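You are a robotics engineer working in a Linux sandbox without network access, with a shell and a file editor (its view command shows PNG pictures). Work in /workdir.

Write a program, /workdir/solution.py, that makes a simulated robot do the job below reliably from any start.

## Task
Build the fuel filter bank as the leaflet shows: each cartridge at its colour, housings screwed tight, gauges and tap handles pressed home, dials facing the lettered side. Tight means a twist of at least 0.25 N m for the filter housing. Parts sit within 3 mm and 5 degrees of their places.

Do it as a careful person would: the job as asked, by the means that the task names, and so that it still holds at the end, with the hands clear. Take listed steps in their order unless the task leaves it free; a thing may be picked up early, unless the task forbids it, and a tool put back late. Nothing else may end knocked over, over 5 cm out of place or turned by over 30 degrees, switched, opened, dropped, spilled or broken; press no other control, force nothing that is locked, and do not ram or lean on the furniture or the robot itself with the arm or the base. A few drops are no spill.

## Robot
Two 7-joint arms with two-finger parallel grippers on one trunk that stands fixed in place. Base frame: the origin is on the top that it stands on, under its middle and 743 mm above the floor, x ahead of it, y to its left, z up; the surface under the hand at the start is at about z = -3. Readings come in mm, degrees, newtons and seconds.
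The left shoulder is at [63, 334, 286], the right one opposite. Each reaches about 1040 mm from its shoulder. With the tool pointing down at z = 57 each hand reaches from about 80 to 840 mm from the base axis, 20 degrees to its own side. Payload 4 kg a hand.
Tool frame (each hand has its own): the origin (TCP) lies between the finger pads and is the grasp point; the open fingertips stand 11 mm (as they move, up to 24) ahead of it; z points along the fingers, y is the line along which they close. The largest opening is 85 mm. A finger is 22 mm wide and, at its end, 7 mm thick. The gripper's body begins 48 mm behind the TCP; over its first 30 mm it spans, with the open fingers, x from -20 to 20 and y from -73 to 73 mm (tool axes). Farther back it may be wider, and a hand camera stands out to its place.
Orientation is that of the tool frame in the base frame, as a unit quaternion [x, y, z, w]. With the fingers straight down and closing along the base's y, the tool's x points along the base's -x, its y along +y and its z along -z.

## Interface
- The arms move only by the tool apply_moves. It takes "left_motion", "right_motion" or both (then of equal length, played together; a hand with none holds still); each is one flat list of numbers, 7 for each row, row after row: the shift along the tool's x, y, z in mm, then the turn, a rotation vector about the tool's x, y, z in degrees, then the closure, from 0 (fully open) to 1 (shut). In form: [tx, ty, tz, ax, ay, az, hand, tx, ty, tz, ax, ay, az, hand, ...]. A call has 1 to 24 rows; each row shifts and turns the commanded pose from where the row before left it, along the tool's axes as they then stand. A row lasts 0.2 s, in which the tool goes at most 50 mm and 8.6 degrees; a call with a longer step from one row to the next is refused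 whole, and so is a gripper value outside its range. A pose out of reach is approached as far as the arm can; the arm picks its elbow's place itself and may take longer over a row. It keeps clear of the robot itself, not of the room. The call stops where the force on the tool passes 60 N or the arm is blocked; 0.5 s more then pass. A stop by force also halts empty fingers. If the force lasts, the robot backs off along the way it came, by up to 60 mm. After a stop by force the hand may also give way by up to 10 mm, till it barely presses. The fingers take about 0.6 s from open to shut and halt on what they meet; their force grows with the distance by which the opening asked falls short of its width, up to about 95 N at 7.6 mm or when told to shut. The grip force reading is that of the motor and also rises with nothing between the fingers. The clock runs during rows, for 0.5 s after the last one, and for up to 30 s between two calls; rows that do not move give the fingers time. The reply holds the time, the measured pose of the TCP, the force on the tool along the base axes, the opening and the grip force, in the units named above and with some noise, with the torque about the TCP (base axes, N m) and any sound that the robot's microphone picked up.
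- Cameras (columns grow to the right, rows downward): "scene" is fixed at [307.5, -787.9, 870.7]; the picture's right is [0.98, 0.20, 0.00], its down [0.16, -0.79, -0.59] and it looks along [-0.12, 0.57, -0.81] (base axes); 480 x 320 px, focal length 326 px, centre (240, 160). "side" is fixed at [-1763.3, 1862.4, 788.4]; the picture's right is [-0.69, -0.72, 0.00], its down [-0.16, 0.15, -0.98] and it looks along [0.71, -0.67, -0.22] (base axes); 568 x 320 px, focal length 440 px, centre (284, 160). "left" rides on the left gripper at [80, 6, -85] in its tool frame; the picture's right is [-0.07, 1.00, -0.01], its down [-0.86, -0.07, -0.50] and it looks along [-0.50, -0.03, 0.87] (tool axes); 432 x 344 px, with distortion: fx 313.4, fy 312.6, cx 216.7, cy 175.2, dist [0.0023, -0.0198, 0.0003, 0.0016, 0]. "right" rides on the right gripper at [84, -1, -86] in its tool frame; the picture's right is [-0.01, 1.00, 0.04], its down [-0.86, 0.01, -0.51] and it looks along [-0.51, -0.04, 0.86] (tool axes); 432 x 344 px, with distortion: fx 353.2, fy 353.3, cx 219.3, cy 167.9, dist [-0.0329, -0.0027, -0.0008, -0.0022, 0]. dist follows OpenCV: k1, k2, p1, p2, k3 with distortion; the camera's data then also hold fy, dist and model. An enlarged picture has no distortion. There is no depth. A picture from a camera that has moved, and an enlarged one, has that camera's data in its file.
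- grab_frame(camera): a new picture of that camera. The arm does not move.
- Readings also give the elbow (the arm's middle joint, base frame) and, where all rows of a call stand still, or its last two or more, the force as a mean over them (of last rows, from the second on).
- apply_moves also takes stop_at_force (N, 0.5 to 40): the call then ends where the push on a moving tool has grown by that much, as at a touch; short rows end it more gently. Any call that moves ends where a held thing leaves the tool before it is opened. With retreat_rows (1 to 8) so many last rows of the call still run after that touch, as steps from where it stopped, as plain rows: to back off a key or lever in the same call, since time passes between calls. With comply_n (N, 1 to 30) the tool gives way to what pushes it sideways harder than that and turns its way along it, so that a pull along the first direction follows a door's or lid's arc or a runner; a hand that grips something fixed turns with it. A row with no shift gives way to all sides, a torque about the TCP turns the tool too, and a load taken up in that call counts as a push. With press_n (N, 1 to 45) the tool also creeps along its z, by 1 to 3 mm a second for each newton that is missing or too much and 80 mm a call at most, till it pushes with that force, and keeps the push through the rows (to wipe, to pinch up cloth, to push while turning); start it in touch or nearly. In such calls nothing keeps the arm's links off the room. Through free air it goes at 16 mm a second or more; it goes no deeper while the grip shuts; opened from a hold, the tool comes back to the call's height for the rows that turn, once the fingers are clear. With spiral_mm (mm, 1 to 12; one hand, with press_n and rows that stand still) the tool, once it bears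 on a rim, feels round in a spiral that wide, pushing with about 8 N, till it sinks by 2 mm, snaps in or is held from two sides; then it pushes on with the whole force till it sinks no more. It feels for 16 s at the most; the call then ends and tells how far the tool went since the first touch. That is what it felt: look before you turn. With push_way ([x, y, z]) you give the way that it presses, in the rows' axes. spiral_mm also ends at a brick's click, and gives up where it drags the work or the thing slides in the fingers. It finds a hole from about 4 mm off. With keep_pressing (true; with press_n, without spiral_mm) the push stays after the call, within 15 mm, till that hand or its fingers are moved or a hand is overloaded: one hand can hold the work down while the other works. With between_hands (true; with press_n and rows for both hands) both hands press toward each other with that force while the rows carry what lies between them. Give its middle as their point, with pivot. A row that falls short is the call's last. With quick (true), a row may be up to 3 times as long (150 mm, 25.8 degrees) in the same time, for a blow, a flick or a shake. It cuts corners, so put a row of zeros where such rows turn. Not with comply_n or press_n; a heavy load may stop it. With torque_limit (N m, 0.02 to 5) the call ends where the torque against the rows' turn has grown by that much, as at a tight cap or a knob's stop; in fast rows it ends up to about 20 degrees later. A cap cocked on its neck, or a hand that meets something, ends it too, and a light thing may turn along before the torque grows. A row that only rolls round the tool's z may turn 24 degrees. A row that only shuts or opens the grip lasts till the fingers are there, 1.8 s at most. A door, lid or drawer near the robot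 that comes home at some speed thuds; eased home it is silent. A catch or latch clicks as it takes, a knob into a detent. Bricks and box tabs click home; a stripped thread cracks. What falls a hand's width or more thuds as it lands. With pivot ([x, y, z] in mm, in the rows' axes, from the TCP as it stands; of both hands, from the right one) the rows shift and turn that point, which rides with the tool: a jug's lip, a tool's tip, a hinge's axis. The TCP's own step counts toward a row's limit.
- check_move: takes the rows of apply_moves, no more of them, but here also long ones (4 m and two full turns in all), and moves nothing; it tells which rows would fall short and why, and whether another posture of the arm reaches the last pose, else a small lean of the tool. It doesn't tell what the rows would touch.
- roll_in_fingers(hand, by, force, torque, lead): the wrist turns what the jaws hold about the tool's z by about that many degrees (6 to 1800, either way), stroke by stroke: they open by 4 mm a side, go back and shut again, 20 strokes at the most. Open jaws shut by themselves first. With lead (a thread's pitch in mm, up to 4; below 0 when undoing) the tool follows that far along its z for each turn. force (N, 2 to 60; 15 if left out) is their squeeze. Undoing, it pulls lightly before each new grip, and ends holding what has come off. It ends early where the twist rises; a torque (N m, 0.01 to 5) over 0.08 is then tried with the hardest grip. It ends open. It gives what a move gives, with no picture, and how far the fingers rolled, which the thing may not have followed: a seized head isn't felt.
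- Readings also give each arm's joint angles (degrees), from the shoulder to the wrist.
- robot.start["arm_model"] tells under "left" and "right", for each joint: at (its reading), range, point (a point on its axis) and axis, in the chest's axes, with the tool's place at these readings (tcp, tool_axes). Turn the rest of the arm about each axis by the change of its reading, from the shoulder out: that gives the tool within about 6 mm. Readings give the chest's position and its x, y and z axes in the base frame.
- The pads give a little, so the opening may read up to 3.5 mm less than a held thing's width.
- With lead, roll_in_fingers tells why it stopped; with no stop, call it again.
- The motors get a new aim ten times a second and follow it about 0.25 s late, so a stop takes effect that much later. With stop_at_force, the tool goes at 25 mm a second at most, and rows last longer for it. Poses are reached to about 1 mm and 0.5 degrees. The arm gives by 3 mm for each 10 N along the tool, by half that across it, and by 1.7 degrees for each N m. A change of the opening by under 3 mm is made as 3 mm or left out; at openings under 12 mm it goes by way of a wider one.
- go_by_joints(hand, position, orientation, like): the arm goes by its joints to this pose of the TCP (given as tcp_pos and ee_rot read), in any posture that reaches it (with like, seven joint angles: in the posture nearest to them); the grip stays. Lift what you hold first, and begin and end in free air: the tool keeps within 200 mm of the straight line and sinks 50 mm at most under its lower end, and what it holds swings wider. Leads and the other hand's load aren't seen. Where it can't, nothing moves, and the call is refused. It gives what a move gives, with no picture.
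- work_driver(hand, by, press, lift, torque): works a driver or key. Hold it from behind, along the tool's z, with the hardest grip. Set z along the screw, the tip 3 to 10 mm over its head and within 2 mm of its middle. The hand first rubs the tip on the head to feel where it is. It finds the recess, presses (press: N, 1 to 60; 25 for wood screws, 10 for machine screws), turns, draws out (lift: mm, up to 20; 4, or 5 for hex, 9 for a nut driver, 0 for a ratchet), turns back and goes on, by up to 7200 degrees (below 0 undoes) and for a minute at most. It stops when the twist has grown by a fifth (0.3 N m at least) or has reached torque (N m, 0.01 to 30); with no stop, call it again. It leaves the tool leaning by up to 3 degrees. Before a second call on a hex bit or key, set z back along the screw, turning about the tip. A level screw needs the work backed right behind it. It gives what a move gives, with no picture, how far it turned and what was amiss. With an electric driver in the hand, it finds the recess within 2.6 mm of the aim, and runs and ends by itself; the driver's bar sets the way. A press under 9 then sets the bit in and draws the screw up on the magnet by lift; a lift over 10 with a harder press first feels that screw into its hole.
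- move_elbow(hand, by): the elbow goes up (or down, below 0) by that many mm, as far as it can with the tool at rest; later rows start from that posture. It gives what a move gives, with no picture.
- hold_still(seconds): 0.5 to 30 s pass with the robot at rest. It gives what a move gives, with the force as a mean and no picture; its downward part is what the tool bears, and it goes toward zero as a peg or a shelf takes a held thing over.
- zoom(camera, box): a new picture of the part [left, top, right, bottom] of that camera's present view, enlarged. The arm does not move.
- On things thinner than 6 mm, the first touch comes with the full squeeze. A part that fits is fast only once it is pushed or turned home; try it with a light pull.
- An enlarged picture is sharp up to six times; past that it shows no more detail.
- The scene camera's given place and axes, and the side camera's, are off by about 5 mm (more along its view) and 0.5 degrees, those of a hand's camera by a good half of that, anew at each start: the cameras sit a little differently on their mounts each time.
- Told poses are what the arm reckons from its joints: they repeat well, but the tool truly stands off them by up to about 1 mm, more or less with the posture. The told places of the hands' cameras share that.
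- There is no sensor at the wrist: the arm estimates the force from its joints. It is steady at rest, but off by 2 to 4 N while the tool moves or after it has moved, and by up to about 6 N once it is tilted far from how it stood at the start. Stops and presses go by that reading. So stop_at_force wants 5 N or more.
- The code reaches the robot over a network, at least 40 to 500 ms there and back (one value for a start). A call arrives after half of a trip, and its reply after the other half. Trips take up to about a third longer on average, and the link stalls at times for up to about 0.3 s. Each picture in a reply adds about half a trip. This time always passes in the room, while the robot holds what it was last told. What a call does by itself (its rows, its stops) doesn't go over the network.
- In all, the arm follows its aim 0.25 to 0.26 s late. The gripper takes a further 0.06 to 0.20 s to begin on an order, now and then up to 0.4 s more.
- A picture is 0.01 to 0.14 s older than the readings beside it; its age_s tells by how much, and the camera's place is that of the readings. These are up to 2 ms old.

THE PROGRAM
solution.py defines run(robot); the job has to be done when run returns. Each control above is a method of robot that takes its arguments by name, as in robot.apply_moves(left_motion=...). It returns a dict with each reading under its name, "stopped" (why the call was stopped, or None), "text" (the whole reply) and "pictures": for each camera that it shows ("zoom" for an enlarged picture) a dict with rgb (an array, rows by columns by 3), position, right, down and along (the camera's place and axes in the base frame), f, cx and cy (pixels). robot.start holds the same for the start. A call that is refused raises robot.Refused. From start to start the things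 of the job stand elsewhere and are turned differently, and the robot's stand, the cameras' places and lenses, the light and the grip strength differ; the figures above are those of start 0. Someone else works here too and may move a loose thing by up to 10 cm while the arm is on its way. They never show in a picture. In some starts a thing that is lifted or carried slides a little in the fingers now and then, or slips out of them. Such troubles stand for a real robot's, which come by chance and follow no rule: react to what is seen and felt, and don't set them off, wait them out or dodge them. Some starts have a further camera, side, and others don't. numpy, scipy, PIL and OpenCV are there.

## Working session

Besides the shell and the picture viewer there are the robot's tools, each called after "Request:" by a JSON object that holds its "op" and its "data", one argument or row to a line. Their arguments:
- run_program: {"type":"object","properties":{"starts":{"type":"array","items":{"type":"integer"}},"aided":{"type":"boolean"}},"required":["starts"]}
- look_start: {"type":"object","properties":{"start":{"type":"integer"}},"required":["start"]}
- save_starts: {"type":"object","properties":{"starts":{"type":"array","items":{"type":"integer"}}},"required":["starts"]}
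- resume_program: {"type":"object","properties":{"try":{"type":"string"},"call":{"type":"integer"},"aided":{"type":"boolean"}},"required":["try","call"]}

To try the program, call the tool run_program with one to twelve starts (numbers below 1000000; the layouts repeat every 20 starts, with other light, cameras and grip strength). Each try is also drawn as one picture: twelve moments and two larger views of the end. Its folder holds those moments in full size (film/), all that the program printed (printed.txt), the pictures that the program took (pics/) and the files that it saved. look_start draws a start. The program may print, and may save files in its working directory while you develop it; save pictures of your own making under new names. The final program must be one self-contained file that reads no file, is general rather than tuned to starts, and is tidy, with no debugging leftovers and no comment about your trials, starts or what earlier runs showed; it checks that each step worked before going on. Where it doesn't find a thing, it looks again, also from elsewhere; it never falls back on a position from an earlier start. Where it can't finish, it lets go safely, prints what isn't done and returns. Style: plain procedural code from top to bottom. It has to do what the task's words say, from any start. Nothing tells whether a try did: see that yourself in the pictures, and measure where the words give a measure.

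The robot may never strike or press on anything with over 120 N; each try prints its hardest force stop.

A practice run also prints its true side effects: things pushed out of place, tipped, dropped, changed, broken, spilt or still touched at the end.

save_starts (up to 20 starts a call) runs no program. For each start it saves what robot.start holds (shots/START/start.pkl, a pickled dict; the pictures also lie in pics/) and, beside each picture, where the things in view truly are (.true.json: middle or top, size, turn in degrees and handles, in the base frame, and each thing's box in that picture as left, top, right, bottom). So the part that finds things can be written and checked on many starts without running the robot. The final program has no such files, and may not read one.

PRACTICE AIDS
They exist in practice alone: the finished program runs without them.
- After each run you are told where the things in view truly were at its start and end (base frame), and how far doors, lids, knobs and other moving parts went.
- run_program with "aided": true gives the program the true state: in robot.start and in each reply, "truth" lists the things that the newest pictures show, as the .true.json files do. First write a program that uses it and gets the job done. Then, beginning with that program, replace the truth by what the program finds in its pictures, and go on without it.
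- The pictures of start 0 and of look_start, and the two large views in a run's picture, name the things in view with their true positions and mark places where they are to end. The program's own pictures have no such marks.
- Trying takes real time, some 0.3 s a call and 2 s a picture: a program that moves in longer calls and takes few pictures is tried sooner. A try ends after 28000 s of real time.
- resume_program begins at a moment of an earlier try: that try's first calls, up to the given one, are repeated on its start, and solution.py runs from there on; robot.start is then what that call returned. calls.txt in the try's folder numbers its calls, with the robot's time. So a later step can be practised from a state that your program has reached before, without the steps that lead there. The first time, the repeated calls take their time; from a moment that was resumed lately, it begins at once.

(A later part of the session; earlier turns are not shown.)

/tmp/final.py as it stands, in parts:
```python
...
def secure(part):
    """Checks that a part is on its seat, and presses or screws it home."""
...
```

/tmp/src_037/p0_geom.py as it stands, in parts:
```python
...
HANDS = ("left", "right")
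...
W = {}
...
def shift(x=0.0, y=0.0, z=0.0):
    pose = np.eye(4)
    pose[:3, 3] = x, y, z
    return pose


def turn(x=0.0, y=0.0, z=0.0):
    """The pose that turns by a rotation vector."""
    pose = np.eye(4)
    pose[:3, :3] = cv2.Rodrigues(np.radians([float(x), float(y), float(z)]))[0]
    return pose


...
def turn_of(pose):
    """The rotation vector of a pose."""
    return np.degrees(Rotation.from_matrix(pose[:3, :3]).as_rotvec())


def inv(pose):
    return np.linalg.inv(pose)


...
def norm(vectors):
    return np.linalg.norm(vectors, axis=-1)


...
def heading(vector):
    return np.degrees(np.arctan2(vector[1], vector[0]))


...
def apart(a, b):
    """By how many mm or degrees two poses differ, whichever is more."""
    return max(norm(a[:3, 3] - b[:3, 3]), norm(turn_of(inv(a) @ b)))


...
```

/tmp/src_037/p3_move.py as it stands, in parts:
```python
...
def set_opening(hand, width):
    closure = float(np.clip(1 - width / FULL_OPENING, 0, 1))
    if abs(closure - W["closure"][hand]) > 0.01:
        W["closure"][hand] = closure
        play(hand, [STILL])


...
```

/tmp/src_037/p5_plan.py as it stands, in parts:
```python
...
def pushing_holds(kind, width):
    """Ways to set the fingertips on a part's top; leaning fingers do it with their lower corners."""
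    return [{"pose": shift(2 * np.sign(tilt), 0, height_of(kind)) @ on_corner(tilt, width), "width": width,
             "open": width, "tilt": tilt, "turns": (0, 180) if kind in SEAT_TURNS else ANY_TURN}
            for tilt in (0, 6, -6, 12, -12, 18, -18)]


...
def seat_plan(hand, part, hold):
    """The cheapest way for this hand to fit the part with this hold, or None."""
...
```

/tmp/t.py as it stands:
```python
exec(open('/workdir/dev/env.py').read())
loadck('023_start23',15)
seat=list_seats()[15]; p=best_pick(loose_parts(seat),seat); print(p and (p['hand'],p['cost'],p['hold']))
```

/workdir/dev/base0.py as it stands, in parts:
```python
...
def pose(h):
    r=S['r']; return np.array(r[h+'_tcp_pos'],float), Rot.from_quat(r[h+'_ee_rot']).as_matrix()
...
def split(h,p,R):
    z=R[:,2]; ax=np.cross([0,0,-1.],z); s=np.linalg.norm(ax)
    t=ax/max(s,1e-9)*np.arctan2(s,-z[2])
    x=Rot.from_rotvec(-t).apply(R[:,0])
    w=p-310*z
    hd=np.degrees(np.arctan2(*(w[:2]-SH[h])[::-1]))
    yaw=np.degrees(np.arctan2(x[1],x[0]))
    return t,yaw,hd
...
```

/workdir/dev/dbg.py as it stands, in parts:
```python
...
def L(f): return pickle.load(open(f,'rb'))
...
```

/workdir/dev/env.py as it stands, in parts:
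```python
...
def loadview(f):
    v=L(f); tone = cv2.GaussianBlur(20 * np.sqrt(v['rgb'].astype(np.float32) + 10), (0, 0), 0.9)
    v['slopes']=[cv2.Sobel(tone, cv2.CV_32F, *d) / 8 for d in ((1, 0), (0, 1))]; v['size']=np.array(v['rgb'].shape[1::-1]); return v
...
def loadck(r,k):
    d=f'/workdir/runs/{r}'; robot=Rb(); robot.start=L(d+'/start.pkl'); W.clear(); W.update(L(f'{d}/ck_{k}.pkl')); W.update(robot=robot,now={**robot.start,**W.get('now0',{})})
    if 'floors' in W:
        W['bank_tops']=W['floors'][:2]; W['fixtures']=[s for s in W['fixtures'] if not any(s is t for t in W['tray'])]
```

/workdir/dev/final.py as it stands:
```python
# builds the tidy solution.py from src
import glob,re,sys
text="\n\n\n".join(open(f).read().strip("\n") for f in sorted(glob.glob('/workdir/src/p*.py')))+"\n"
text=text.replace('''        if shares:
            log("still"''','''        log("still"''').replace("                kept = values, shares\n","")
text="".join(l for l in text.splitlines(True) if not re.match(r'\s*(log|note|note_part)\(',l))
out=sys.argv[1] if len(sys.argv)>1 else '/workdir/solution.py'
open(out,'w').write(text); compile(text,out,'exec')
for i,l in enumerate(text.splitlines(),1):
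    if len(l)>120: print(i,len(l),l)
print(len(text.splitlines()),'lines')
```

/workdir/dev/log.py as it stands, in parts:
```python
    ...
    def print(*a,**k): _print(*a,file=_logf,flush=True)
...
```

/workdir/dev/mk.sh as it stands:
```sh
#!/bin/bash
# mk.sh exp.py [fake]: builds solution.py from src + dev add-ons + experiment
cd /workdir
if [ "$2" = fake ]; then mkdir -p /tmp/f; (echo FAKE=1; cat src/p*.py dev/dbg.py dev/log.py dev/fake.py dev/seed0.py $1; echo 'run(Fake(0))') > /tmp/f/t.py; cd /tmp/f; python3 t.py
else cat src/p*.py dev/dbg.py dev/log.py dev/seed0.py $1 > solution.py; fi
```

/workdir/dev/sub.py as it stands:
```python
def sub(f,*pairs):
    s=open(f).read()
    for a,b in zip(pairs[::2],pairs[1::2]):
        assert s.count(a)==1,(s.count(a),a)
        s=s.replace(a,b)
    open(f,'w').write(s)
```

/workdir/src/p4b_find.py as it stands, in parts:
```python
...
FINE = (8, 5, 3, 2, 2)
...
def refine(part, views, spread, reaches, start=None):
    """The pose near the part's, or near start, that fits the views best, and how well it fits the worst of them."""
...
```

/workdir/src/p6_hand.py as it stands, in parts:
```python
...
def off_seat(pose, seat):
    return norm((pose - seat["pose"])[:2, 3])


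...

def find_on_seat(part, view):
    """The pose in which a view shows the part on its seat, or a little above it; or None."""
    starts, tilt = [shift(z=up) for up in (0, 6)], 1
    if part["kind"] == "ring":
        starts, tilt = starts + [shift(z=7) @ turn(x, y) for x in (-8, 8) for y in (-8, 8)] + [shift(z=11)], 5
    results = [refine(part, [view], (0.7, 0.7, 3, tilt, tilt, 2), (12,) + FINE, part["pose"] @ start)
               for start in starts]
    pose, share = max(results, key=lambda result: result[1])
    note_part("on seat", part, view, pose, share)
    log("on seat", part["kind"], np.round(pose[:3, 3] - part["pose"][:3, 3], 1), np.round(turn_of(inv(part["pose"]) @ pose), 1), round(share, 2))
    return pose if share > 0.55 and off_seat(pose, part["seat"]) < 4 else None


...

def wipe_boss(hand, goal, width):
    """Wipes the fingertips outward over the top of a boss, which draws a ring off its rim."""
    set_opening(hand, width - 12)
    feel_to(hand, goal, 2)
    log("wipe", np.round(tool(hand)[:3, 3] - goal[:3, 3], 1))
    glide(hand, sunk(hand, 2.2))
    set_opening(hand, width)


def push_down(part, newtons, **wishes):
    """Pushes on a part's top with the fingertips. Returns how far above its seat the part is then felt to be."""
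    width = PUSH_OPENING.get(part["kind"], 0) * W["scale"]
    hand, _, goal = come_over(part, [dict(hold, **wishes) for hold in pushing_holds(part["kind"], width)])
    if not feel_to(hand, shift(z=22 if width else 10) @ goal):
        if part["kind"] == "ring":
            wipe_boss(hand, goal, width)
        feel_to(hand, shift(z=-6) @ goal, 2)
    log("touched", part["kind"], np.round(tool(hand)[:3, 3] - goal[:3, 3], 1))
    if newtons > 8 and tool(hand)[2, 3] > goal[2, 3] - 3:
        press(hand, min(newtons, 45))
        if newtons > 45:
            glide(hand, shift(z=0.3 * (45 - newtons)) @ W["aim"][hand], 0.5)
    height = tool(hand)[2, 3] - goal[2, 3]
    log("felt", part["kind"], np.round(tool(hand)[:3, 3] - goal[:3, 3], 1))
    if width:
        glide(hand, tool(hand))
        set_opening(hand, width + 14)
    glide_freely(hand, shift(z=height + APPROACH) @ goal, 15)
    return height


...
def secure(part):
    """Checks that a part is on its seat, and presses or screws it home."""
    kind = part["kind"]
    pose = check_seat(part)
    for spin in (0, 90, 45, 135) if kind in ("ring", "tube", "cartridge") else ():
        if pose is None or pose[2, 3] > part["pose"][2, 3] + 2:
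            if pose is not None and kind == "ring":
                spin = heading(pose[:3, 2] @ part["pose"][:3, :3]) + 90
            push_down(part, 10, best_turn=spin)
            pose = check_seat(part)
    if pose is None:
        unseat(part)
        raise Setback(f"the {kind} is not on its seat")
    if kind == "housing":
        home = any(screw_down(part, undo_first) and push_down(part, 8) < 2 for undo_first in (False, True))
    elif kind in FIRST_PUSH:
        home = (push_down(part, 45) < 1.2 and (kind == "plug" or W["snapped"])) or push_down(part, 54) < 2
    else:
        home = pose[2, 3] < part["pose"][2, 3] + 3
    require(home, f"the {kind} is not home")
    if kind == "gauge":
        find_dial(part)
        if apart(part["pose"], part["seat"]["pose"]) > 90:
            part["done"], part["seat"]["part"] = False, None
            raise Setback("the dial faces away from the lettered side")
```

View /workdir/v/m.png

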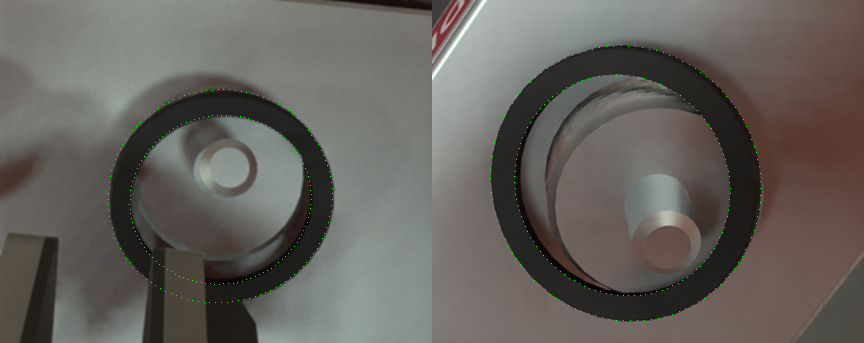

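```bash
cd /workdir && cp -r src /tmp/src_040 && python3 - <<'EOF'
exec(open('dev/sub.py').read())
sub('src/p6_hand.py',
'''def find_on_seat(part, view):
    """The pose in which a view shows the part on its seat, or a little above it; or None."""
    starts, tilt = [shift(z=up) for up in (0, 6)], 1
    if part["kind"] == "ring":
        starts, tilt = starts + [shift(z=7) @ turn(x, y) for x in (-8, 8) for y in (-8, 8)] + [shift(z=11)], 5
    results = [refine(part, [view], (0.7, 0.7, 3, tilt, tilt, 2), (12,) + FINE, part["pose"] @ start)
               for start in starts]
''','''def find_on_seat(part, view):
    """The pose in which a view shows the part on its seat, a little above it or hanging on a boss; or None."""
    starts, least, within = [(shift(z=up), 1) for up in (0, 6)], 0.55, 4
    if part["kind"] == "ring":
        starts += [(shift(z=up), 5) for up in (0, 6, 12)]
        starts += [(turn(z=spin) @ shift(off, 0, up) @ turn(y=tilt), 5) for spin in range(0, 360, 30)
                   for off, up, tilt in ((0, 6, 12), (2, 10, 22), (6, 10, 24), (10, 10, 24))]
        least, within = 0.7, 15
    results = [refine(part, [view], (0.7, 0.7, 3, tilt, tilt, 2), (12,) + FINE, part["pose"] @ start)
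               for start, tilt in starts]
''',
'''    return pose if share > 0.55 and off_seat(pose, part["seat"]) < 4 else None''',
'''    return pose if share > least and off_seat(pose, part["seat"]) < within else None''',
'''np.round(turn_of(inv(part["pose"]) @ pose), 1), round(share, 2))''','''np.round(pose[:2, 2], 2), round(share, 2))''')
EOF
cat > dev/t_ring3.py <<'EOF'
exec(open('/workdir/dev/env.py').read())
import time
out=[]
def log(*a): out.append(a)
for d in sorted(glob.glob('/workdir/runs/03[13]_*')+glob.glob('/workdir/runs/040_*'))[int(sys.argv[1])::2]:
    if not os.path.exists(d+'/ck_3.pkl'): continue
    loadck(os.path.basename(d),3)
    for f in sorted(glob.glob(d+'/fits/*_onseat.png')):
        n=os.path.basename(f)[:4]
        if not os.path.exists(f'{d}/views/{n}.part'): continue
        p0,_=L(f'{d}/views/{n}.part')
        if p0['kind']!='ring': continue
        part=min([p for p in W['parts'] if p['kind']=='ring' and p['done']],key=lambda p:apart(p['pose'],p0['pose']))
        t=time.time(); r=find_on_seat(part,loadview(f'{d}/views/{n}.pkl'))
        print(os.path.basename(d)[-6:],n,*out[-1][2:],'old z',round(_[2,3]-part['pose'][2,3],1),'NONE' if r is None else '',round(time.time()-t,1),flush=True)
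EOF
(python3 dev/t_ring3.py 0 > /tmp/a.txt &  python3 dev/t_ring3.py 1 > /tmp/b.txt; wait); cat /tmp/a.txt /tmp/b.txt
```

```text
tart53 0175 [-0.1 -0.6  1.6] [ 0.11 -0.05] 0.9 old z 1.6  1.5
tart53 0207 [ 0.3 -1.1  1.1] [-0.08  0.04] 0.94 old z 0.9  1.5
tart53 0240 [-1.2  0.2  9. ] [-0.4  -0.02] 1.0 old z 9.1  1.5
tart53 0247 [-1.2  0.  10.5] [-0.34 -0.01] 0.95 old z 11.0  1.5
tart53 0263 [ 1.3 -0.8  1. ] [-0.01 -0.03] 0.98 old z 1.1  1.5
tart56 0142 [ 0.2 -0.9  2.1] [ 0.03 -0.16] 0.92 old z 0.4  1.4
tart56 0176 [-0.7 -0.6  2.6] [ 0.16 -0.05] 0.91 old z 2.9  1.4
tart56 0191 [-0.2 -0.5  0.7] [-0.04 -0.02] 0.94 old z 0.7  1.6
tart56 0226 [-0.7 -1.2  1.7] [ 0.13 -0.02] 0.96 old z 1.2  1.4
tart58 0149 [-0.4  0.5  2.4] [ 0.01 -0.15] 0.93 old z -0.7  1.6
tart58 0182 [ 0.5 -0.8  4.8] [0.05 0.21] 0.89 old z 6.7  1.6
tart58 0198 [ 0.  -0.5 -1. ] [0. 0.] 0.9 old z -1.0  1.5
tart58 0230 [-0.5 -0.   1.6] [ 0.07 -0.12] 0.99 old z 1.3  1.5
tart65 0140 [-0.1 -0.5  1.5] [0.13 0.03] 1.0 old z 1.4  1.4
tart65 0177 [ 0.2 -0.2 -0.1] [ 0.05 -0.05] 1.0 old z -0.1  1.6
tart65 0213 [ 0.3 -0.4  5.5] [-0.06  0.19] 0.95 old z 4.8  1.5
tart65 0228 [-0.2 -0.4  0.3] [-0.03 -0.  ] 0.91 old z 0.4  1.6
art103 0139 [-0.4  0.6  0.3] [-0.17  0.16] 0.96 old z 0.3  1.5
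art103 0173 [-0.1 -0.   1.1] [ 0.01 -0.08] 1.0 old z 1.1  1.5
art103 0207 [ 0.9  0.1 -0.5] [ 0. -0.] 1.0 old z -0.4  1.5
art109 0140 [-0.1  0.1 -0.5] [0. 0.] 0.9 old z -0.4  1.5
art109 0173 [-0.1 -0.5  1.8] [0.11 0.1 ] 0.96 old z 1.9  1.5
art109 0205 [0.  0.5 1.5] [ 0.07 -0.13] 0.99 old z 1.6  1.5
art116 0135 [-0.2  0.4  7.1] [-0.21 -0.22] 0.92 old z 6.5  1.5
art116 0150 [-0.2  1.1 -0.2] [0.02 0.01] 0.91 old z -0.2  1.5
art116 0185 [-0.7  0.6  1.3] [ 0.1 -0.1] 0.99 old z 1.4  1.5
art116 0220 [-0.1  0.3 -0. ] [-0. -0.] 1.0 old z 0.2  1.4
art118 0224 [ 2.2 -2.3 -2.5] [-0.  0.] 0.7 old z -3.6  1.6
art118 0262 [ 1.2 -2.2  1.1] [0.06 0.08] 0.84 old z 0.8  1.5
art118 0324 [-0.  -2.5 -0.8] [0. 0.] 0.85 old z -0.0  1.5
tart52 0154 [ 0.9 -0.3  0.7] [-0.18  0.12] 0.99 old z 0.4  1.4
tart52 0187 [0.1 0.2 4.7] [ 0.18 -0.18] 0.99 old z 4.7  1.5
tart52 0202 [0.1 0.2 0.4] [0.07 0.05] 0.94 old z 0.4  1.5
tart52 0233 [ 0.9  0.4 -0.1] [-0. -0.] 1.0 old z 0.3  1.5
tart54 0157 [-1.7 -2.7 10.2] [-0.15 -0.38] 1.0 old z 6.6  1.5
tart54 0172 [ 0.8  1.2 -0.2] [-0.03  0.01] 0.87 old z -0.4  1.4
tart54 0205 [0.  0.2 6.5] [ 0.02 -0.24] 0.98 old z 5.3  1.6
tart54 0220 [-0.7 -0.3 -0.5] [-0.02  0.01] 0.94 old z -0.5  1.5
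tart54 0254 [-0.1  0.6  7.3] [-0.11 -0.27] 0.93 old z 6.0  1.5
tart54 0269 [-0.   1.1  0.3] [-0.03  0.01] 0.92 old z 0.3  1.5
tart57 0228 [0.1 0.4 0.3] [-0.17  0.06] 0.89 old z 1.4  1.5
tart57 0258 [ 0.1 -0.1  7.6] [0.11 0.27] 0.95 old z 6.4  1.5
tart57 0273 [ 0.6  0.5 -0.3] [-0.04  0.01] 0.93 old z -0.3  1.3
tart57 0309 [-0.2 -0.3  1.7] [ 0.12 -0.05] 0.98 old z 1.2  1.5
tart64 0138 [-0.7 -0.4  2. ] [-0.2   0.01] 0.95 old z 1.2  1.5
tart64 0172 [0.2 0.3 1.8] [-0.11 -0.08] 0.97 old z 1.3  1.6
tart64 0204 [-0.2  0.7  0.9] [-0.  0.] 0.98 old z 0.5  1.6
tart71 0151 [-0.1 -0.9  1.6] [-0.08  0.07] 0.96 old z 2.0  1.5
tart71 0184 [-0.1 -0.6  6.6] [ 0.12 -0.03] 0.94 old z 5.1  1.5
tart71 0202 [-0.2 -0.1  0. ] [0.05 0.  ] 0.85 old z -0.6  1.5
tart71 0236 [ 0.8 -0.5  0.3] [-0.03 -0.15] 0.97 old z 0.7  1.4
art106 0144 [-0.2 -0.7  3.6] [0.01 0.17] 0.94 old z 0.3  1.4
art106 0175 [ 0.1 -0.8  1.2] [ 0.11 -0.01] 0.98 old z 1.4  1.5
art106 0207 [0.4 0.3 0.2] [-0.04 -0.01] 1.0 old z 0.2  1.5
art111 0156 [-0.1 -0.4  0.6] [0.01 0.02] 1.0 old z 0.6  1.4
art111 0188 [ 0.2 -0.7  0.4] [-0. -0.] 1.0 old z 0.6  1.4
art111 0227 [ 0.1 -0.5  0.7] [-0.01  0.01] 0.99 old z 0.6  1.4
art117 0157 [-0.3  0.1  2.2] [-0.01 -0.18] 0.9 old z 0.6  1.5
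art117 0189 [-6.2 -1.2 10.2] [-0.4  -0.05] 0.98 old z -2.6  1.5
art117 0195 [-6.  -0.7 10.5] [-0.41 -0.05] 0.99 old z -1.0  1.5
art117 0230 [-0.3  0.2  2. ] [ 0.06 -0.13] 0.96 old z 0.6  1.5
art119 0139 [ 0.6 -0.9  1.2] [0.01 0.05] 0.96 old z 1.2  1.4
art119 0171 [-0.6 -0.1  4.9] [ 0.08 -0.17] 0.95 old z 4.9  1.4
art119 0190 [-0.3  0.7  0.9] [-0.04 -0.06] 0.92 old z 0.1  1.4
art119 0225 [-0.2 -0.4  6.1] [0.   0.24] 0.89 old z 4.3  1.4
art119 0241 [ 0.2 -0.5  1. ] [-0.06  0.  ] 0.93 old z 0.6  1.5
```

```bash
cd /workdir && python3 - <<'EOF'
exec(open('dev/sub.py').read())
sub('src/p6_hand.py',
'''        least, within = 0.7, 15''','''        least, within = 0.65, 15''',
'''def wipe_boss(hand, goal, width):
    """Wipes the fingertips outward over the top of a boss, which draws a ring off its rim."""
    set_opening(hand, width - 12)
''','''def wipe_boss(hand, goal, width, astray):
    """Wipes the fingertips outward over the top of a boss, which draws a ring that hangs so far astray off its rim."""
    set_opening(hand, width - 8 - 2 * np.clip(astray, 2, 8))
''',
'''def push_down(part, newtons, **wishes):''','''def push_down(part, newtons, astray=0.0, **wishes):''',
'''            wipe_boss(hand, goal, width)''','''            wipe_boss(hand, goal, width, astray)''',
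'''        if pose is None or pose[2, 3] > part["pose"][2, 3] + 2:
            if pose is not None and kind == "ring":
                spin = heading(pose[:3, 2] @ part["pose"][:3, :3]) + 90
            push_down(part, 10, best_turn=spin)
''','''        if pose is None or pose[2, 3] > part["pose"][2, 3] + 2 or norm(pose[:2, 2]) > 0.1:
            if pose is not None and kind == "ring":
                spin = heading(pose[:3, 2] @ part["pose"][:3, :3]) + 90
            push_down(part, 10, 6 if pose is None else off_seat(pose, part["seat"]), best_turn=spin)
''')
EOF
cat > dev/t_ring4.py <<'EOF'
exec(open('/workdir/dev/env.py').read())
import time
seen=set()
for d in sorted(glob.glob('/workdir/runs/0[234][0-9]_start*'),reverse=True):
    n=int(d.split('start')[1])%20
    if not os.path.exists(d+'/ck_3.pkl') or not os.path.exists(d+'/ck_0.pkl') or n in seen or n%2!=int(sys.argv[1]): continue
    seen.add(n); loadck(os.path.basename(d),3); out=[]; t=time.time()
    for part in [p for p in W['parts'] if p['kind']=='ring' and p['done']]:
        s=''
        for spin in (0,45,90,135):
            holds=[dict(h,best_turn=spin) for h in pushing_holds('ring',41*W['scale'])]
            o=[(p['cost']+18*abs(h['tilt']),h['tilt'],hand,p) for hand in HANDS for h in holds for p in [seat_plan(hand,part,h)] if p]
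            if not o: s+=' NONE'; continue
            c,tl,hand,p=min(o,key=lambda x:x[0]); got=heading((inv(part['pose'])@p['goal'])[:3,0])
            s+=f" {hand[0]}{tl}/{abs((got-spin+90)%180-90):.0f}"
        out.append(s)
    print(n,os.path.basename(d),out,round(time.time()-t),flush=True)
EOF
(timeout 560 python3 dev/t_ring4.py 0 > /tmp/a.txt 2>&1 &  timeout 560 python3 dev/t_ring4.py 1 > /tmp/b.txt 2>&1; wait); cat /tmp/a.txt /tmp/b.txt
```

```text
18 040_start118 [' l0/0 l0/0 r0/0 r0/0', ' l0/0 l0/0 r0/0 r0/0', ' l0/0 l0/0 r0/0 r0/0'] 2
16 040_start116 [' r0/0 l0/0 l0/0 r0/0', ' l0/0 l0/0 r0/0 r0/0', ' l0/0 l0/0 r0/0 r0/0'] 2
6 040_start106 [' l0/0 l0/0 l0/0 l0/0', ' r0/0 r0/0 r0/0 r0/0', ' r0/0 r0/0 r0/0 r0/0'] 2
4 033_start64 [' r0/0 l0/0 l0/0 r0/0', ' l0/0 l0/0 r0/0 r0/0', ' r0/0 l0/0 l0/0 r0/0'] 2
14 033_start54 [' l0/0 l0/0 r0/0 r0/0', ' l0/0 l0/0 r0/0 r0/0', ' l0/0 l0/0 r0/0 r0/0'] 2
12 033_start52 [' l0/0 l0/0 r0/0 r0/0', ' l0/0 l0/0 r0/0 r0/0', ' l0/0 l0/0 r0/0 r0/0'] 2
10 030_start50 [' r0/0 l0/0 l0/0 r0/0', ' r0/0 l0/0 r0/0 r0/0', ' r0/0 r0/0 r0/0 r0/0'] 4
8 026_start48 [' r0/0 l0/0 l0/0 r0/0', ' r0/0 l0/0 l0/0 r0/0', ' r0/0 l0/0 l0/0 r0/0'] 2
2 026_start42 [' l0/0 l0/0 r0/0 r0/0', ' l0/0 l0/0 r0/0 l0/0', ' l0/0 l0/0 r0/0 r0/0'] 2
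0 026_start40 [' l0/0 l0/0 r0/0 r0/0', ' l0/0 l0/0 r0/0 r0/0', ' l0/0 l0/0 r0/0 r0/0'] 2
19 040_start119 [' l-6/15 l-6/15 l-6/0 l-6/0', ' r6/0 r6/15 r6/15 r6/0', ' r0/0 r0/0 r0/0 r0/0'] 13
17 040_start117 [' r0/0 l0/0 l0/0 r0/0', ' l0/0 l0/0 r0/0 r0/0', ' l0/0 l0/0 r0/0 r0/0'] 2
11 040_start111 [' r-6/0 r-6/0 r-6/0 r-6/0', ' l0/0 l0/0 l0/0 l0/0', ' l6/0 l6/0 l6/0 l6/0'] 9
9 040_start109 [' r0/0 l0/0 l0/0 r0/0', ' l0/0 l0/0 r0/0 r0/0', ' r0/0 l0/0 l0/0 r0/0'] 2
3 040_start103 [' l0/0 l0/0 r0/0 r0/0', ' r0/0 l0/0 l0/0 r0/0', ' r0/0 l0/0 l0/0 r0/0'] 2
5 033_start65 [' r0/0 l0/0 l0/0 r0/0', ' r0/0 l0/0 l0/0 r0/0', ' r0/0 l0/0 l0/0 r0/0'] 2
13 033_start53 [' l0/0 l0/0 r0/0 r0/0', ' r0/0 l0/0 l0/0 r0/0', ' l0/0 l0/0 r0/0 r0/0'] 2
7 030_start47 [' l0/0 l0/0 r0/0 r0/0', ' r0/0 l0/0 l0/0 r0/0', ' l0/0 l0/0 r0/0 r0/0'] 2
1 030_start41 [' l0/0 l0/0 r0/0 r0/0', ' r0/0 l0/0 l0/0 r0/0', ' l0/0 l0/0 l0/0 r0/0'] 2
15 026_start35 [' l0/0 l0/0 r0/0 r0/0', ' l0/0 l0/0 r0/0 r0/0', ' l0/0 l0/0 r0/0 r0/0'] 2
```

```bash
cd /workdir && cat > dev/e10.py <<'EOF'
def run(robot):
    d='040_start117'
    W.update(L(f'/workdir/runs/{d}/ck_2.pkl')); st=L(f'/workdir/runs/{d}/start.pkl'); pickle.dump(st,open('start.pkl','wb'))
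    W.update(robot=robot,now={**st,**robot.start}); robot.start=st
    p0,_=L(f'/workdir/runs/{d}/views/0195.part')
    part=min([p for p in W['parts'] if p['kind']=='ring' and p['done']],key=lambda p:apart(p['pose'],p0['pose']))
    try: secure(part)
    except Setback as t: print('Setback',t)
    _print(''.join(l for l in open('log.txt') if 'LOG' in l or 'Setback' in l))
EOF
bash dev/mk.sh dev/e10.py
```

```text
(no output)
```

Request:
{"op": "resume_program", "data": {
  "try": "040_start117",
  "call": 195
}}

```text
start 117: the program ran to its end; ended at 420 s after 34 calls; force stops 0; side effects: none; picture: runs/041_start117/film.png
truly, at the start (base frame, mm): seal ring middle [240.0, -340.0, 12.0], turned 79.0 degrees; core tube middle [395.0, -351.0, 36.0], turned -138.0 degrees; coarse cartridge middle [352.0, 367.0, 26.0], turned -146.0 degrees; end plug middle [205.0, -577.0, 6.0], turned 125.0 degrees; seal ring middle [233.0, -413.0, 12.0], turned -102.0 degrees; core tube middle [418.0, -389.0, 36.0], turned -70.0 degrees; medium cartridge middle [441.0, 222.0, 26.0], turned 124.0 degrees; end plug middle [321.0, -396.0, 16.0], turned 11.0 degrees; seal ring middle [232.0, -486.0, 12.0], turned 90.0 degrees; core tube middle [434.0, -476.0, 36.0], turned -173.0 degrees; fine cartridge middle [301.0, 111.0, 26.0], turned -135.0 degrees; end plug middle [142.0, -431.0, 6.0], turned 76.0 degrees; filter housing middle [469.0, 347.0, 17.0], turned 6.0 degrees; filter housing middle [573.0, 229.0, 17.0], turned -173.0 degrees; filter housing middle [443.0, 57.0, 17.0], turned 10.0 degrees; pressure gauge middle [459.0, -420.0, 8.0], turned 101.0 degrees
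truly, at the end (base frame, mm): seal ring middle [287.0, -14.0, 29.0], turned 123.0 degrees; core tube middle [395.0, -351.0, 36.0], turned -138.0 degrees; coarse cartridge middle [352.0, 367.0, 26.0], turned -146.0 degrees; end plug middle [205.0, -577.0, 6.0], turned 125.0 degrees; seal ring middle [282.0, -93.0, 29.0], turned -89.0 degrees; core tube middle [418.0, -389.0, 36.0], turned -70.0 degrees; medium cartridge middle [441.0, 222.0, 26.0], turned 124.0 degrees; end plug middle [321.0, -396.0, 16.0], turned 11.0 degrees; seal ring middle [232.0, -486.0, 12.0], turned 90.0 degrees; core tube middle [434.0, -476.0, 36.0], turned -173.0 degrees; fine cartridge middle [301.0, 111.0, 26.0], turned -135.0 degrees; filter housing middle [469.0, 347.0, 17.0], turned 6.0 degrees; filter housing middle [573.0, 229.0, 17.0], turned -173.0 degrees; filter housing middle [443.0, 57.0, 17.0], turned 10.0 degrees; pressure gauge middle [459.0, -420.0, 8.0], turned 101.0 degrees; red tap handle middle [184.0, 220.0, 0.0], turned 12.0 degrees
  LOG on seat ring [-6.3 -0.7 10.9] [-0.41 -0.05] 0.98
  LOG wipe [ 0.2  0.1 14. ]
  LOG touched ring [0.2 0.1 5.6]
  LOG felt ring [ 0.5 -0.5  2.6]
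  LOG on seat ring [-2.  -0.4  9.6] [-0.39 -0.07] 0.96
  LOG wipe [ 0.3  0.  15.6]
  LOG touched ring [0.8 0.6 0.3]
  LOG felt ring [0.8 0.4 0.1]
  LOG on seat ring [-0.2 -0.  -0.2] [-0.01  0.02] 0.91
```

```bash
cd /workdir && python3 dev/final.py && cp solution.py /tmp/solution_042.py && grep -n "log(\|note(\|note_part(\|open(" solution.py; python3 -m pyflakes solution.py 2>/dev/null | head; df -h /workdir | tail -1
```

```text
2208 lines
816:# Ranges of log(red / green), log(blue / green) and log brightness, all measured against the bench's grey.
836:    red, green, blue = np.log(cv2.GaussianBlur(view["rgb"].astype(np.float32), (0, 0), 0.8) + 8).transpose(2, 0, 1)
1209:# The way in which each label's log(red / green) and log(blue / green) differ from grey.
/dev/vda        252G   13G   70G  15% /
```

Request:
{"op": "run_program", "data": {
  "starts": [120,121,122,123,124,125,126,127]
}}

```text
start 120: the program ran to its end; ended at 2642 s after 1169 calls; force stops 0; side effects: none; picture: runs/042_start120/film.png
truly, at the start (base frame, mm): seal ring middle [206.0, -330.0, 16.0], turned 70.0 degrees; core tube middle [360.0, -327.0, 39.0], turned -168.0 degrees; coarse cartridge middle [389.0, 304.0, 30.0], turned 51.0 degrees; end plug middle [219.0, -141.0, 10.0], turned -14.0 degrees; seal ring middle [207.0, -399.0, 16.0], turned 102.0 degrees; core tube middle [394.0, -404.0, 39.0], turned 105.0 degrees; medium cartridge middle [301.0, 187.0, 30.0], turned -146.0 degrees; end plug middle [475.0, -514.0, 10.0], turned 169.0 degrees; core tube middle [371.0, -479.0, 39.0], turned -7.0 degrees; fine cartridge middle [429.0, 238.0, 30.0], turned 20.0 degrees; end plug middle [360.0, -161.0, 10.0], turned -41.0 degrees; filter housing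 middle [308.0, 428.0, 47.0], turned -115.0 degrees; filter housing middle [556.0, 261.0, 21.0], turned 138.0 degrees; filter housing middle [410.0, 153.0, 21.0], turned -70.0 degrees; pressure gauge middle [305.0, -328.0, 16.0], turned 2.0 degrees; red tap handle middle [135.0, 135.0, 5.0], turned 124.0 degrees
truly, at the end (base frame, mm): seal ring middle [265.0, 34.0, 33.0], turned -177.0 degrees; core tube middle [265.0, 35.0, 78.0], turned -141.0 degrees; coarse cartridge middle [265.0, 35.0, 78.0], turned 41.0 degrees; end plug middle [279.0, -117.0, 112.0], turned -11.0 degrees; seal ring middle [271.0, -42.0, 33.0], turned -95.0 degrees; core tube middle [272.0, -41.0, 78.0], turned 116.0 degrees; medium cartridge middle [272.0, -42.0, 78.0], turned -105.0 degrees; end plug middle [272.0, -41.0, 112.0], turned 171.0 degrees; seal ring middle [279.0, -117.0, 33.0], turned 172.0 degrees; core tube middle [279.0, -117.0, 78.0], turned 142.0 degrees; fine cartridge middle [279.0, -117.0, 78.0], turned 79.0 degrees; end plug middle [265.0, 35.0, 112.0], turned -10.0 degrees; filter housing middle [265.0, 34.0, 84.0], turned 104.0 degrees; filter housing middle [279.0, -118.0, 84.0], turned 126.0 degrees; filter housing middle [272.0, -42.0, 84.0], turned 132.0 degrees; pressure gauge middle [308.0, -172.0, 65.0], turned -84.0 degrees
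Setback with a ring: a part is no longer where it was.
Setback with a tube: a part is no longer where it was.
Setback with a handle: the right hand missed the handle.
Setback with a handle: a part is no longer where it was.
The filter bank is built.

start 121: the program ran to its end; ended at 2128 s after 1068 calls; force stops 0; side effects: none; picture: runs/042_start121/film.png
truly, at the start (base frame, mm): seal ring middle [242.0, -398.0, 13.0], turned 76.0 degrees; core tube middle [443.0, -434.0, 37.0], turned 154.0 degrees; coarse cartridge middle [329.0, 93.0, 28.0], turned 85.0 degrees; end plug middle [334.0, -298.0, 7.0], turned 51.0 degrees; seal ring middle [230.0, -468.0, 13.0], turned 68.0 degrees; core tube middle [414.0, -506.0, 37.0], turned -110.0 degrees; medium cartridge middle [441.0, 55.0, 28.0], turned -146.0 degrees; end plug middle [429.0, -295.0, 7.0], turned 63.0 degrees; seal ring middle [221.0, -542.0, 13.0], turned 91.0 degrees; core tube middle [378.0, -584.0, 37.0], turned -15.0 degrees; fine cartridge middle [304.0, 251.0, 28.0], turned 145.0 degrees; end plug middle [160.0, -310.0, 7.0], turned -164.0 degrees; filter housing middle [433.0, 386.0, 18.0], turned 169.0 degrees; filter housing middle [513.0, 198.0, 18.0], turned -37.0 degrees; filter housing middle [440.0, -44.0, 18.0], turned 85.0 degrees; pressure gauge middle [472.0, -478.0, 3.0], turned -19.0 degrees
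truly, at the end (base frame, mm): seal ring middle [296.0, -37.0, 31.0], turned 175.0 degrees; core tube middle [297.0, -37.0, 78.0], turned 173.0 degrees; coarse cartridge middle [297.0, -37.0, 78.0], turned 123.0 degrees; end plug middle [297.0, -37.0, 114.0], turned 119.0 degrees; seal ring middle [289.0, -116.0, 31.0], turned 137.0 degrees; core tube middle [289.0, -116.0, 78.0], turned -68.0 degrees; medium cartridge middle [289.0, -117.0, 78.0], turned -113.0 degrees; end plug middle [289.0, -116.0, 114.0], turned 163.0 degrees; seal ring middle [280.0, -196.0, 30.0], turned -176.0 degrees; core tube middle [280.0, -196.0, 78.0], turned 34.0 degrees; fine cartridge middle [280.0, -196.0, 78.0], turned 53.0 degrees; end plug middle [281.0, -197.0, 114.0], turned -176.0 degrees; filter housing middle [280.0, -196.0, 84.0], turned 84.0 degrees; filter housing middle [297.0, -37.0, 84.0], turned 91.0 degrees; filter housing middle [288.0, -117.0, 84.0], turned 88.0 degrees; pressure gauge middle [299.0, -258.0, 64.0], turned -96.0 degrees
The filter bank is built.

start 122: the program ran to its end; ended at 2135 s after 1036 calls; force stops 0; side effects: none; picture: runs/042_start122/film.png
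truly, at the start (base frame, mm): seal ring middle [320.0, -525.0, 13.0], turned 121.0 degrees; core tube middle [527.0, -464.0, 40.0], turned -120.0 degrees; coarse cartridge middle [278.0, 127.0, 29.0], turned -11.0 degrees; end plug middle [569.0, -506.0, 6.0], turned 107.0 degrees; seal ring middle [330.0, -599.0, 13.0], turned -83.0 degrees; core tube middle [517.0, -544.0, 40.0], turned 97.0 degrees; medium cartridge middle [333.0, 196.0, 29.0], turned -174.0 degrees; end plug middle [212.0, -385.0, 6.0], turned 48.0 degrees; seal ring middle [353.0, -681.0, 13.0], turned -73.0 degrees; core tube middle [525.0, -641.0, 40.0], turned 155.0 degrees; fine cartridge middle [236.0, 54.0, 29.0], turned -56.0 degrees; end plug middle [349.0, -399.0, 13.0], turned 112.0 degrees; filter housing middle [233.0, 312.0, 19.0], turned 2.0 degrees; filter housing middle [397.0, 132.0, 49.0], turned -87.0 degrees; filter housing middle [404.0, 16.0, 19.0], turned -42.0 degrees; pressure gauge middle [455.0, -417.0, 3.0], turned -48.0 degrees
truly, at the end (base frame, mm): seal ring middle [284.0, -121.0, 33.0], turned -162.0 degrees; core tube middle [304.0, -295.0, 85.0], turned -16.0 degrees; coarse cartridge middle [284.0, -121.0, 85.0], turned -94.0 degrees; end plug middle [285.0, -120.0, 124.0], turned 110.0 degrees; seal ring middle [304.0, -295.0, 33.0], turned -1.0 degrees; core tube middle [284.0, -121.0, 85.0], turned -129.0 degrees; medium cartridge middle [294.0, -209.0, 85.0], turned -124.0 degrees; end plug middle [294.0, -209.0, 124.0], turned 102.0 degrees; seal ring middle [293.0, -208.0, 33.0], turned 5.0 degrees; core tube middle [294.0, -208.0, 85.0], turned -64.0 degrees; fine cartridge middle [303.0, -296.0, 85.0], turned -160.0 degrees; end plug middle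 [304.0, -295.0, 124.0], turned -150.0 degrees; filter housing middle [304.0, -296.0, 91.0], turned -152.0 degrees; filter housing middle [285.0, -121.0, 91.0], turned -99.0 degrees; filter housing middle [294.0, -208.0, 91.0], turned -152.0 degrees; pressure gauge middle [339.0, -358.0, 69.0], turned -84.0 degrees
The filter bank is built.

start 123: the program ran to its end; ended at 2208 s after 1056 calls; force stops 0; side effects: none; picture: runs/042_start123/film.png
truly, at the start (base frame, mm): seal ring middle [236.0, -324.0, 11.0], turned -81.0 degrees; core tube middle [399.0, -303.0, 34.0], turned 139.0 degrees; coarse cartridge middle [390.0, 392.0, 25.0], turned 29.0 degrees; end plug middle [132.0, -145.0, 5.0], turned 83.0 degrees; seal ring middle [252.0, -391.0, 11.0], turned -57.0 degrees; core tube middle [407.0, -348.0, 34.0], turned -94.0 degrees; medium cartridge middle [173.0, 311.0, 25.0], turned -95.0 degrees; end plug middle [398.0, -76.0, 5.0], turned 147.0 degrees; seal ring middle [256.0, -458.0, 11.0], turned 115.0 degrees; core tube middle [428.0, -450.0, 34.0], turned -172.0 degrees; fine cartridge middle [208.0, 201.0, 25.0], turned -21.0 degrees; end plug middle [225.0, -241.0, 5.0], turned -130.0 degrees; filter housing middle [276.0, 453.0, 16.0], turned -6.0 degrees; filter housing middle [406.0, 310.0, 16.0], turned -25.0 degrees; filter housing middle [474.0, 167.0, 16.0], turned 101.0 degrees; pressure gauge middle [337.0, -394.0, 11.0], turned 176.0 degrees
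truly, at the end (base frame, mm): seal ring middle [286.0, 27.0, 28.0], turned 13.0 degrees; core tube middle [286.0, 26.0, 73.0], turned -128.0 degrees; coarse cartridge middle [286.0, 26.0, 73.0], turned 24.0 degrees; end plug middle [275.0, -126.0, 107.0], turned 141.0 degrees; seal ring middle [280.0, -49.0, 28.0], turned 41.0 degrees; core tube middle [280.0, -50.0, 73.0], turned -12.0 degrees; medium cartridge middle [280.0, -50.0, 73.0], turned -90.0 degrees; end plug middle [286.0, 25.0, 107.0], turned 98.0 degrees; seal ring middle [275.0, -126.0, 28.0], turned 167.0 degrees; core tube middle [275.0, -126.0, 73.0], turned -48.0 degrees; fine cartridge middle [275.0, -126.0, 73.0], turned -1.0 degrees; end plug middle [281.0, -50.0, 107.0], turned -76.0 degrees; filter housing middle [275.0, -126.0, 79.0], turned 21.0 degrees; filter housing middle [280.0, -50.0, 79.0], turned 5.0 degrees; filter housing middle [286.0, 26.0, 79.0], turned 0.0 degrees; pressure gauge middle [295.0, -184.0, 60.0], turned -94.0 degrees
The filter bank is built.

start 124: the program ran to its end; ended at 1410 s after 733 calls; force stops 0; side effects: none; picture: runs/042_start124/film.png
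truly, at the start (base frame, mm): seal ring middle [219.0, -234.0, 11.0], turned -111.0 degrees; core tube middle [407.0, -232.0, 35.0], turned -11.0 degrees; coarse cartridge middle [299.0, 360.0, 25.0], turned -145.0 degrees; seal ring middle [210.0, -306.0, 11.0], turned 103.0 degrees; core tube middle [382.0, -304.0, 35.0], turned -143.0 degrees; medium cartridge middle [327.0, 445.0, 25.0], turned -91.0 degrees; end plug middle [430.0, -13.0, 4.0], turned 64.0 degrees; seal ring middle [200.0, -377.0, 11.0], turned 97.0 degrees; core tube middle [407.0, -391.0, 35.0], turned -101.0 degrees; fine cartridge middle [352.0, 241.0, 25.0], turned -35.0 degrees; end plug middle [432.0, -387.0, 4.0], turned -93.0 degrees; filter housing middle [458.0, 502.0, 16.0], turned 114.0 degrees; filter housing middle [422.0, 351.0, 16.0], turned 147.0 degrees; filter housing middle [414.0, 148.0, 16.0], turned 160.0 degrees; pressure gauge middle [473.0, -250.0, 1.0], turned 113.0 degrees; red tap handle middle [217.0, 369.0, -1.0], turned 137.0 degrees
truly, at the end (base frame, mm): seal ring middle [263.0, 107.0, 28.0], turned -46.0 degrees; core tube middle [262.0, 107.0, 76.0], turned 68.0 degrees; coarse cartridge middle [262.0, 106.0, 76.0], turned -147.0 degrees; medium cartridge middle [258.0, 27.0, 76.0], turned -99.0 degrees; end plug middle [430.0, -13.0, 4.0], turned 64.0 degrees; seal ring middle [252.0, -51.0, 28.0], turned -113.0 degrees; core tube middle [405.0, -130.0, 25.0], turned -146.0 degrees; fine cartridge middle [405.0, -130.0, 25.0], turned 143.0 degrees; end plug middle [432.0, -387.0, 4.0], turned -92.0 degrees; filter housing middle [458.0, 502.0, 16.0], turned 114.0 degrees; filter housing middle [422.0, 351.0, 16.0], turned 147.0 degrees; filter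 housing middle [414.0, 148.0, 16.0], turned 160.0 degrees; pressure gauge middle [473.0, -250.0, 1.0], turned 113.0 degrees; red tap handle middle [217.0, 369.0, -1.0], turned 137.0 degrees; pressure gauge middle [477.0, -321.0, 1.0], turned 97.0 degrees; green tap handle middle [241.0, 289.0, -1.0], turned 156.0 degrees
Setback with a ring: a part lies otherwise than it seemed.
Setback with a ring: the left hand missed the ring.
Setback with a ring: the right hand missed the ring.
Setback with a ring: a part lies otherwise than it seemed.
Setback with a cartridge: its tube is not seen.
Setback with a tube: the tube is not on its seat.
Not done: tube, blue cartridge, plug, plug, plug, housing, housing, housing, red handle, green handle, gauge, gauge.

start 125: the program ran to its end; ended at 2384 s after 1137 calls; force stops 1, the hardest at 60 N; side effects: none; picture: runs/042_start125/film.png
truly, at the start (base frame, mm): seal ring middle [189.0, -248.0, 16.0], turned -73.0 degrees; core tube middle [376.0, -263.0, 39.0], turned 127.0 degrees; coarse cartridge middle [194.0, 248.0, 30.0], turned -150.0 degrees; end plug middle [329.0, -199.0, 10.0], turned 122.0 degrees; seal ring middle [187.0, -315.0, 16.0], turned -92.0 degrees; core tube middle [349.0, -342.0, 39.0], turned 175.0 degrees; medium cartridge middle [296.0, 202.0, 30.0], turned 41.0 degrees; end plug middle [125.0, -268.0, 10.0], turned -26.0 degrees; seal ring middle [194.0, -386.0, 16.0], turned 100.0 degrees; core tube middle [357.0, -374.0, 39.0], turned -78.0 degrees; fine cartridge middle [189.0, 503.0, 30.0], turned 170.0 degrees; end plug middle [296.0, -393.0, 19.0], turned 21.0 degrees; filter housing middle [333.0, 398.0, 21.0], turned -100.0 degrees; filter housing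 middle [455.0, 324.0, 21.0], turned 110.0 degrees; filter housing middle [417.0, 133.0, 21.0], turned -116.0 degrees; pressure gauge middle [270.0, -281.0, 16.0], turned -49.0 degrees
truly, at the end (base frame, mm): seal ring middle [267.0, 70.0, 33.0], turned 3.0 degrees; core tube middle [267.0, 69.0, 79.0], turned -145.0 degrees; coarse cartridge middle [268.0, 70.0, 79.0], turned -134.0 degrees; end plug middle [268.0, 69.0, 113.0], turned -147.0 degrees; seal ring middle [259.0, -6.0, 33.0], turned -50.0 degrees; core tube middle [258.0, -6.0, 79.0], turned -135.0 degrees; medium cartridge middle [259.0, -6.0, 79.0], turned 71.0 degrees; end plug middle [250.0, -83.0, 113.0], turned -50.0 degrees; seal ring middle [249.0, -83.0, 33.0], turned -141.0 degrees; fine cartridge middle [250.0, -83.0, 79.0], turned -62.0 degrees; end plug middle [259.0, -6.0, 113.0], turned -22.0 degrees; filter housing middle [249.0, -83.0, 84.0], turned 118.0 degrees; filter housing middle [267.0, 70.0, 84.0], turned 120.0 degrees; filter housing middle [258.0, -7.0, 84.0], turned 111.0 degrees; pressure gauge middle [267.0, -142.0, 65.0], turned -97.0 degrees; red tap handle middle [250.0, 129.0, 55.0], turned -97.0 degrees
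The filter bank is built.

start 126: the program ran to its end; ended at 2414 s after 1147 calls; force stops 0; side effects: none; picture: runs/042_start126/film.png
truly, at the start (base frame, mm): seal ring middle [108.0, -58.0, 15.0], turned -49.0 degrees; core tube middle [273.0, 59.0, 39.0], turned -115.0 degrees; coarse cartridge middle [288.0, 812.0, 29.0], turned -143.0 degrees; end plug middle [521.0, 21.0, 8.0], turned -64.0 degrees; seal ring middle [145.0, -114.0, 15.0], turned -73.0 degrees; core tube middle [283.0, -18.0, 39.0], turned -109.0 degrees; medium cartridge middle [360.0, 671.0, 29.0], turned -12.0 degrees; end plug middle [471.0, 146.0, 8.0], turned 103.0 degrees; seal ring middle [185.0, -182.0, 15.0], turned -68.0 degrees; core tube middle [330.0, -75.0, 39.0], turned -146.0 degrees; fine cartridge middle [405.0, 575.0, 29.0], turned 65.0 degrees; end plug middle [439.0, -191.0, 8.0], turned -123.0 degrees; filter housing middle [525.0, 752.0, 20.0], turned -136.0 degrees; filter housing middle [504.0, 623.0, 20.0], turned -164.0 degrees; filter housing middle [494.0, 521.0, 20.0], turned -7.0 degrees; pressure gauge middle [207.0, -3.0, 15.0], turned -55.0 degrees
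truly, at the end (base frame, mm): seal ring middle [284.0, 225.0, 32.0], turned -75.0 degrees; core tube middle [294.0, 386.0, 80.0], turned -51.0 degrees; coarse cartridge middle [295.0, 386.0, 80.0], turned -154.0 degrees; end plug middle [290.0, 305.0, 116.0], turned 22.0 degrees; seal ring middle [290.0, 306.0, 32.0], turned -146.0 degrees; core tube middle [289.0, 306.0, 80.0], turned -39.0 degrees; medium cartridge middle [289.0, 306.0, 80.0], turned -111.0 degrees; end plug middle [295.0, 386.0, 116.0], turned -144.0 degrees; seal ring middle [294.0, 385.0, 32.0], turned 101.0 degrees; core tube middle [284.0, 225.0, 80.0], turned -71.0 degrees; fine cartridge middle [284.0, 226.0, 80.0], turned -44.0 degrees; end plug middle [285.0, 225.0, 116.0], turned -15.0 degrees; filter housing middle [284.0, 225.0, 86.0], turned 3.0 degrees; filter housing middle [289.0, 306.0, 86.0], turned -78.0 degrees; filter housing middle [294.0, 386.0, 86.0], turned 0.0 degrees; pressure gauge middle [208.0, -4.0, 15.0], turned -55.0 degrees
Setback with a handle: the left arm was stopped (stopped (left hand): the held thing left the tool; the commanded pose is now the measured one).
Setback with a handle: a part is no longer where it was.
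Setback with a handle: a part is no longer where it was.
Setback with a handle: the handle is not clearly seen in the fingers.
Setback with a handle: the handle is not clearly seen in the fingers.
Setback with a handle: a part is no longer where it was.
Setback with a handle: the handle is not clearly seen in the fingers.
Setback with a handle: the handle is not clearly seen in the fingers.
Setback with a handle: the left hand touches something.
Not done: red handle, green handle, gauge, gauge.

start 127: the program ran to its end; ended at 2099 s after 1054 calls; force stops 0; side effects: none; picture: runs/042_start127/film.png
truly, at the start (base frame, mm): seal ring middle [191.0, -311.0, 21.0], turned -77.0 degrees; core tube middle [386.0, -273.0, 47.0], turned -178.0 degrees; coarse cartridge middle [235.0, 350.0, 36.0], turned -157.0 degrees; end plug middle [158.0, -254.0, 14.0], turned 69.0 degrees; seal ring middle [219.0, -382.0, 21.0], turned -67.0 degrees; core tube middle [421.0, -327.0, 47.0], turned -35.0 degrees; medium cartridge middle [340.0, 239.0, 36.0], turned -108.0 degrees; end plug middle [209.0, -106.0, 14.0], turned -133.0 degrees; seal ring middle [244.0, -465.0, 21.0], turned -52.0 degrees; core tube middle [410.0, -404.0, 47.0], turned 23.0 degrees; fine cartridge middle [329.0, 319.0, 36.0], turned -46.0 degrees; end plug middle [410.0, -165.0, 14.0], turned 152.0 degrees; filter housing middle [225.0, 483.0, 26.0], turned -82.0 degrees; filter housing middle [447.0, 436.0, 26.0], turned -146.0 degrees; filter housing middle [418.0, 129.0, 26.0], turned 44.0 degrees; pressure gauge middle [560.0, -278.0, 10.0], turned 137.0 degrees
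truly, at the end (base frame, mm): core tube middle [283.0, 89.0, 90.0], turned -84.0 degrees; coarse cartridge middle [283.0, 90.0, 90.0], turned 168.0 degrees; end plug middle [292.0, 4.0, 128.0], turned 48.0 degrees; core tube middle [291.0, 5.0, 90.0], turned 60.0 degrees; medium cartridge middle [291.0, 5.0, 90.0], turned -65.0 degrees; end plug middle [283.0, 88.0, 128.0], turned -77.0 degrees; seal ring middle [299.0, -80.0, 39.0], turned 53.0 degrees; core tube middle [299.0, -79.0, 90.0], turned 125.0 degrees; fine cartridge middle [299.0, -79.0, 90.0], turned -144.0 degrees; end plug middle [299.0, -79.0, 128.0], turned -117.0 degrees; filter housing middle [299.0, -80.0, 96.0], turned -74.0 degrees; filter housing middle [291.0, 5.0, 96.0], turned 124.0 degrees; filter housing middle [283.0, 89.0, 96.0], turned 124.0 degrees; pressure gauge middle [304.0, 155.0, 75.0], turned -85.0 degrees; red tap handle middle [251.0, 150.0, 64.0], turned 95.0 degrees; pressure gauge middle [332.0, -140.0, 75.0], turned -84.0 degrees
Setback with a plug: the right hand missed the plug.
Setback with a plug: a part is no longer where it was.
Setback with a plug: a part lies otherwise than it seemed.
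The filter bank is built.
```

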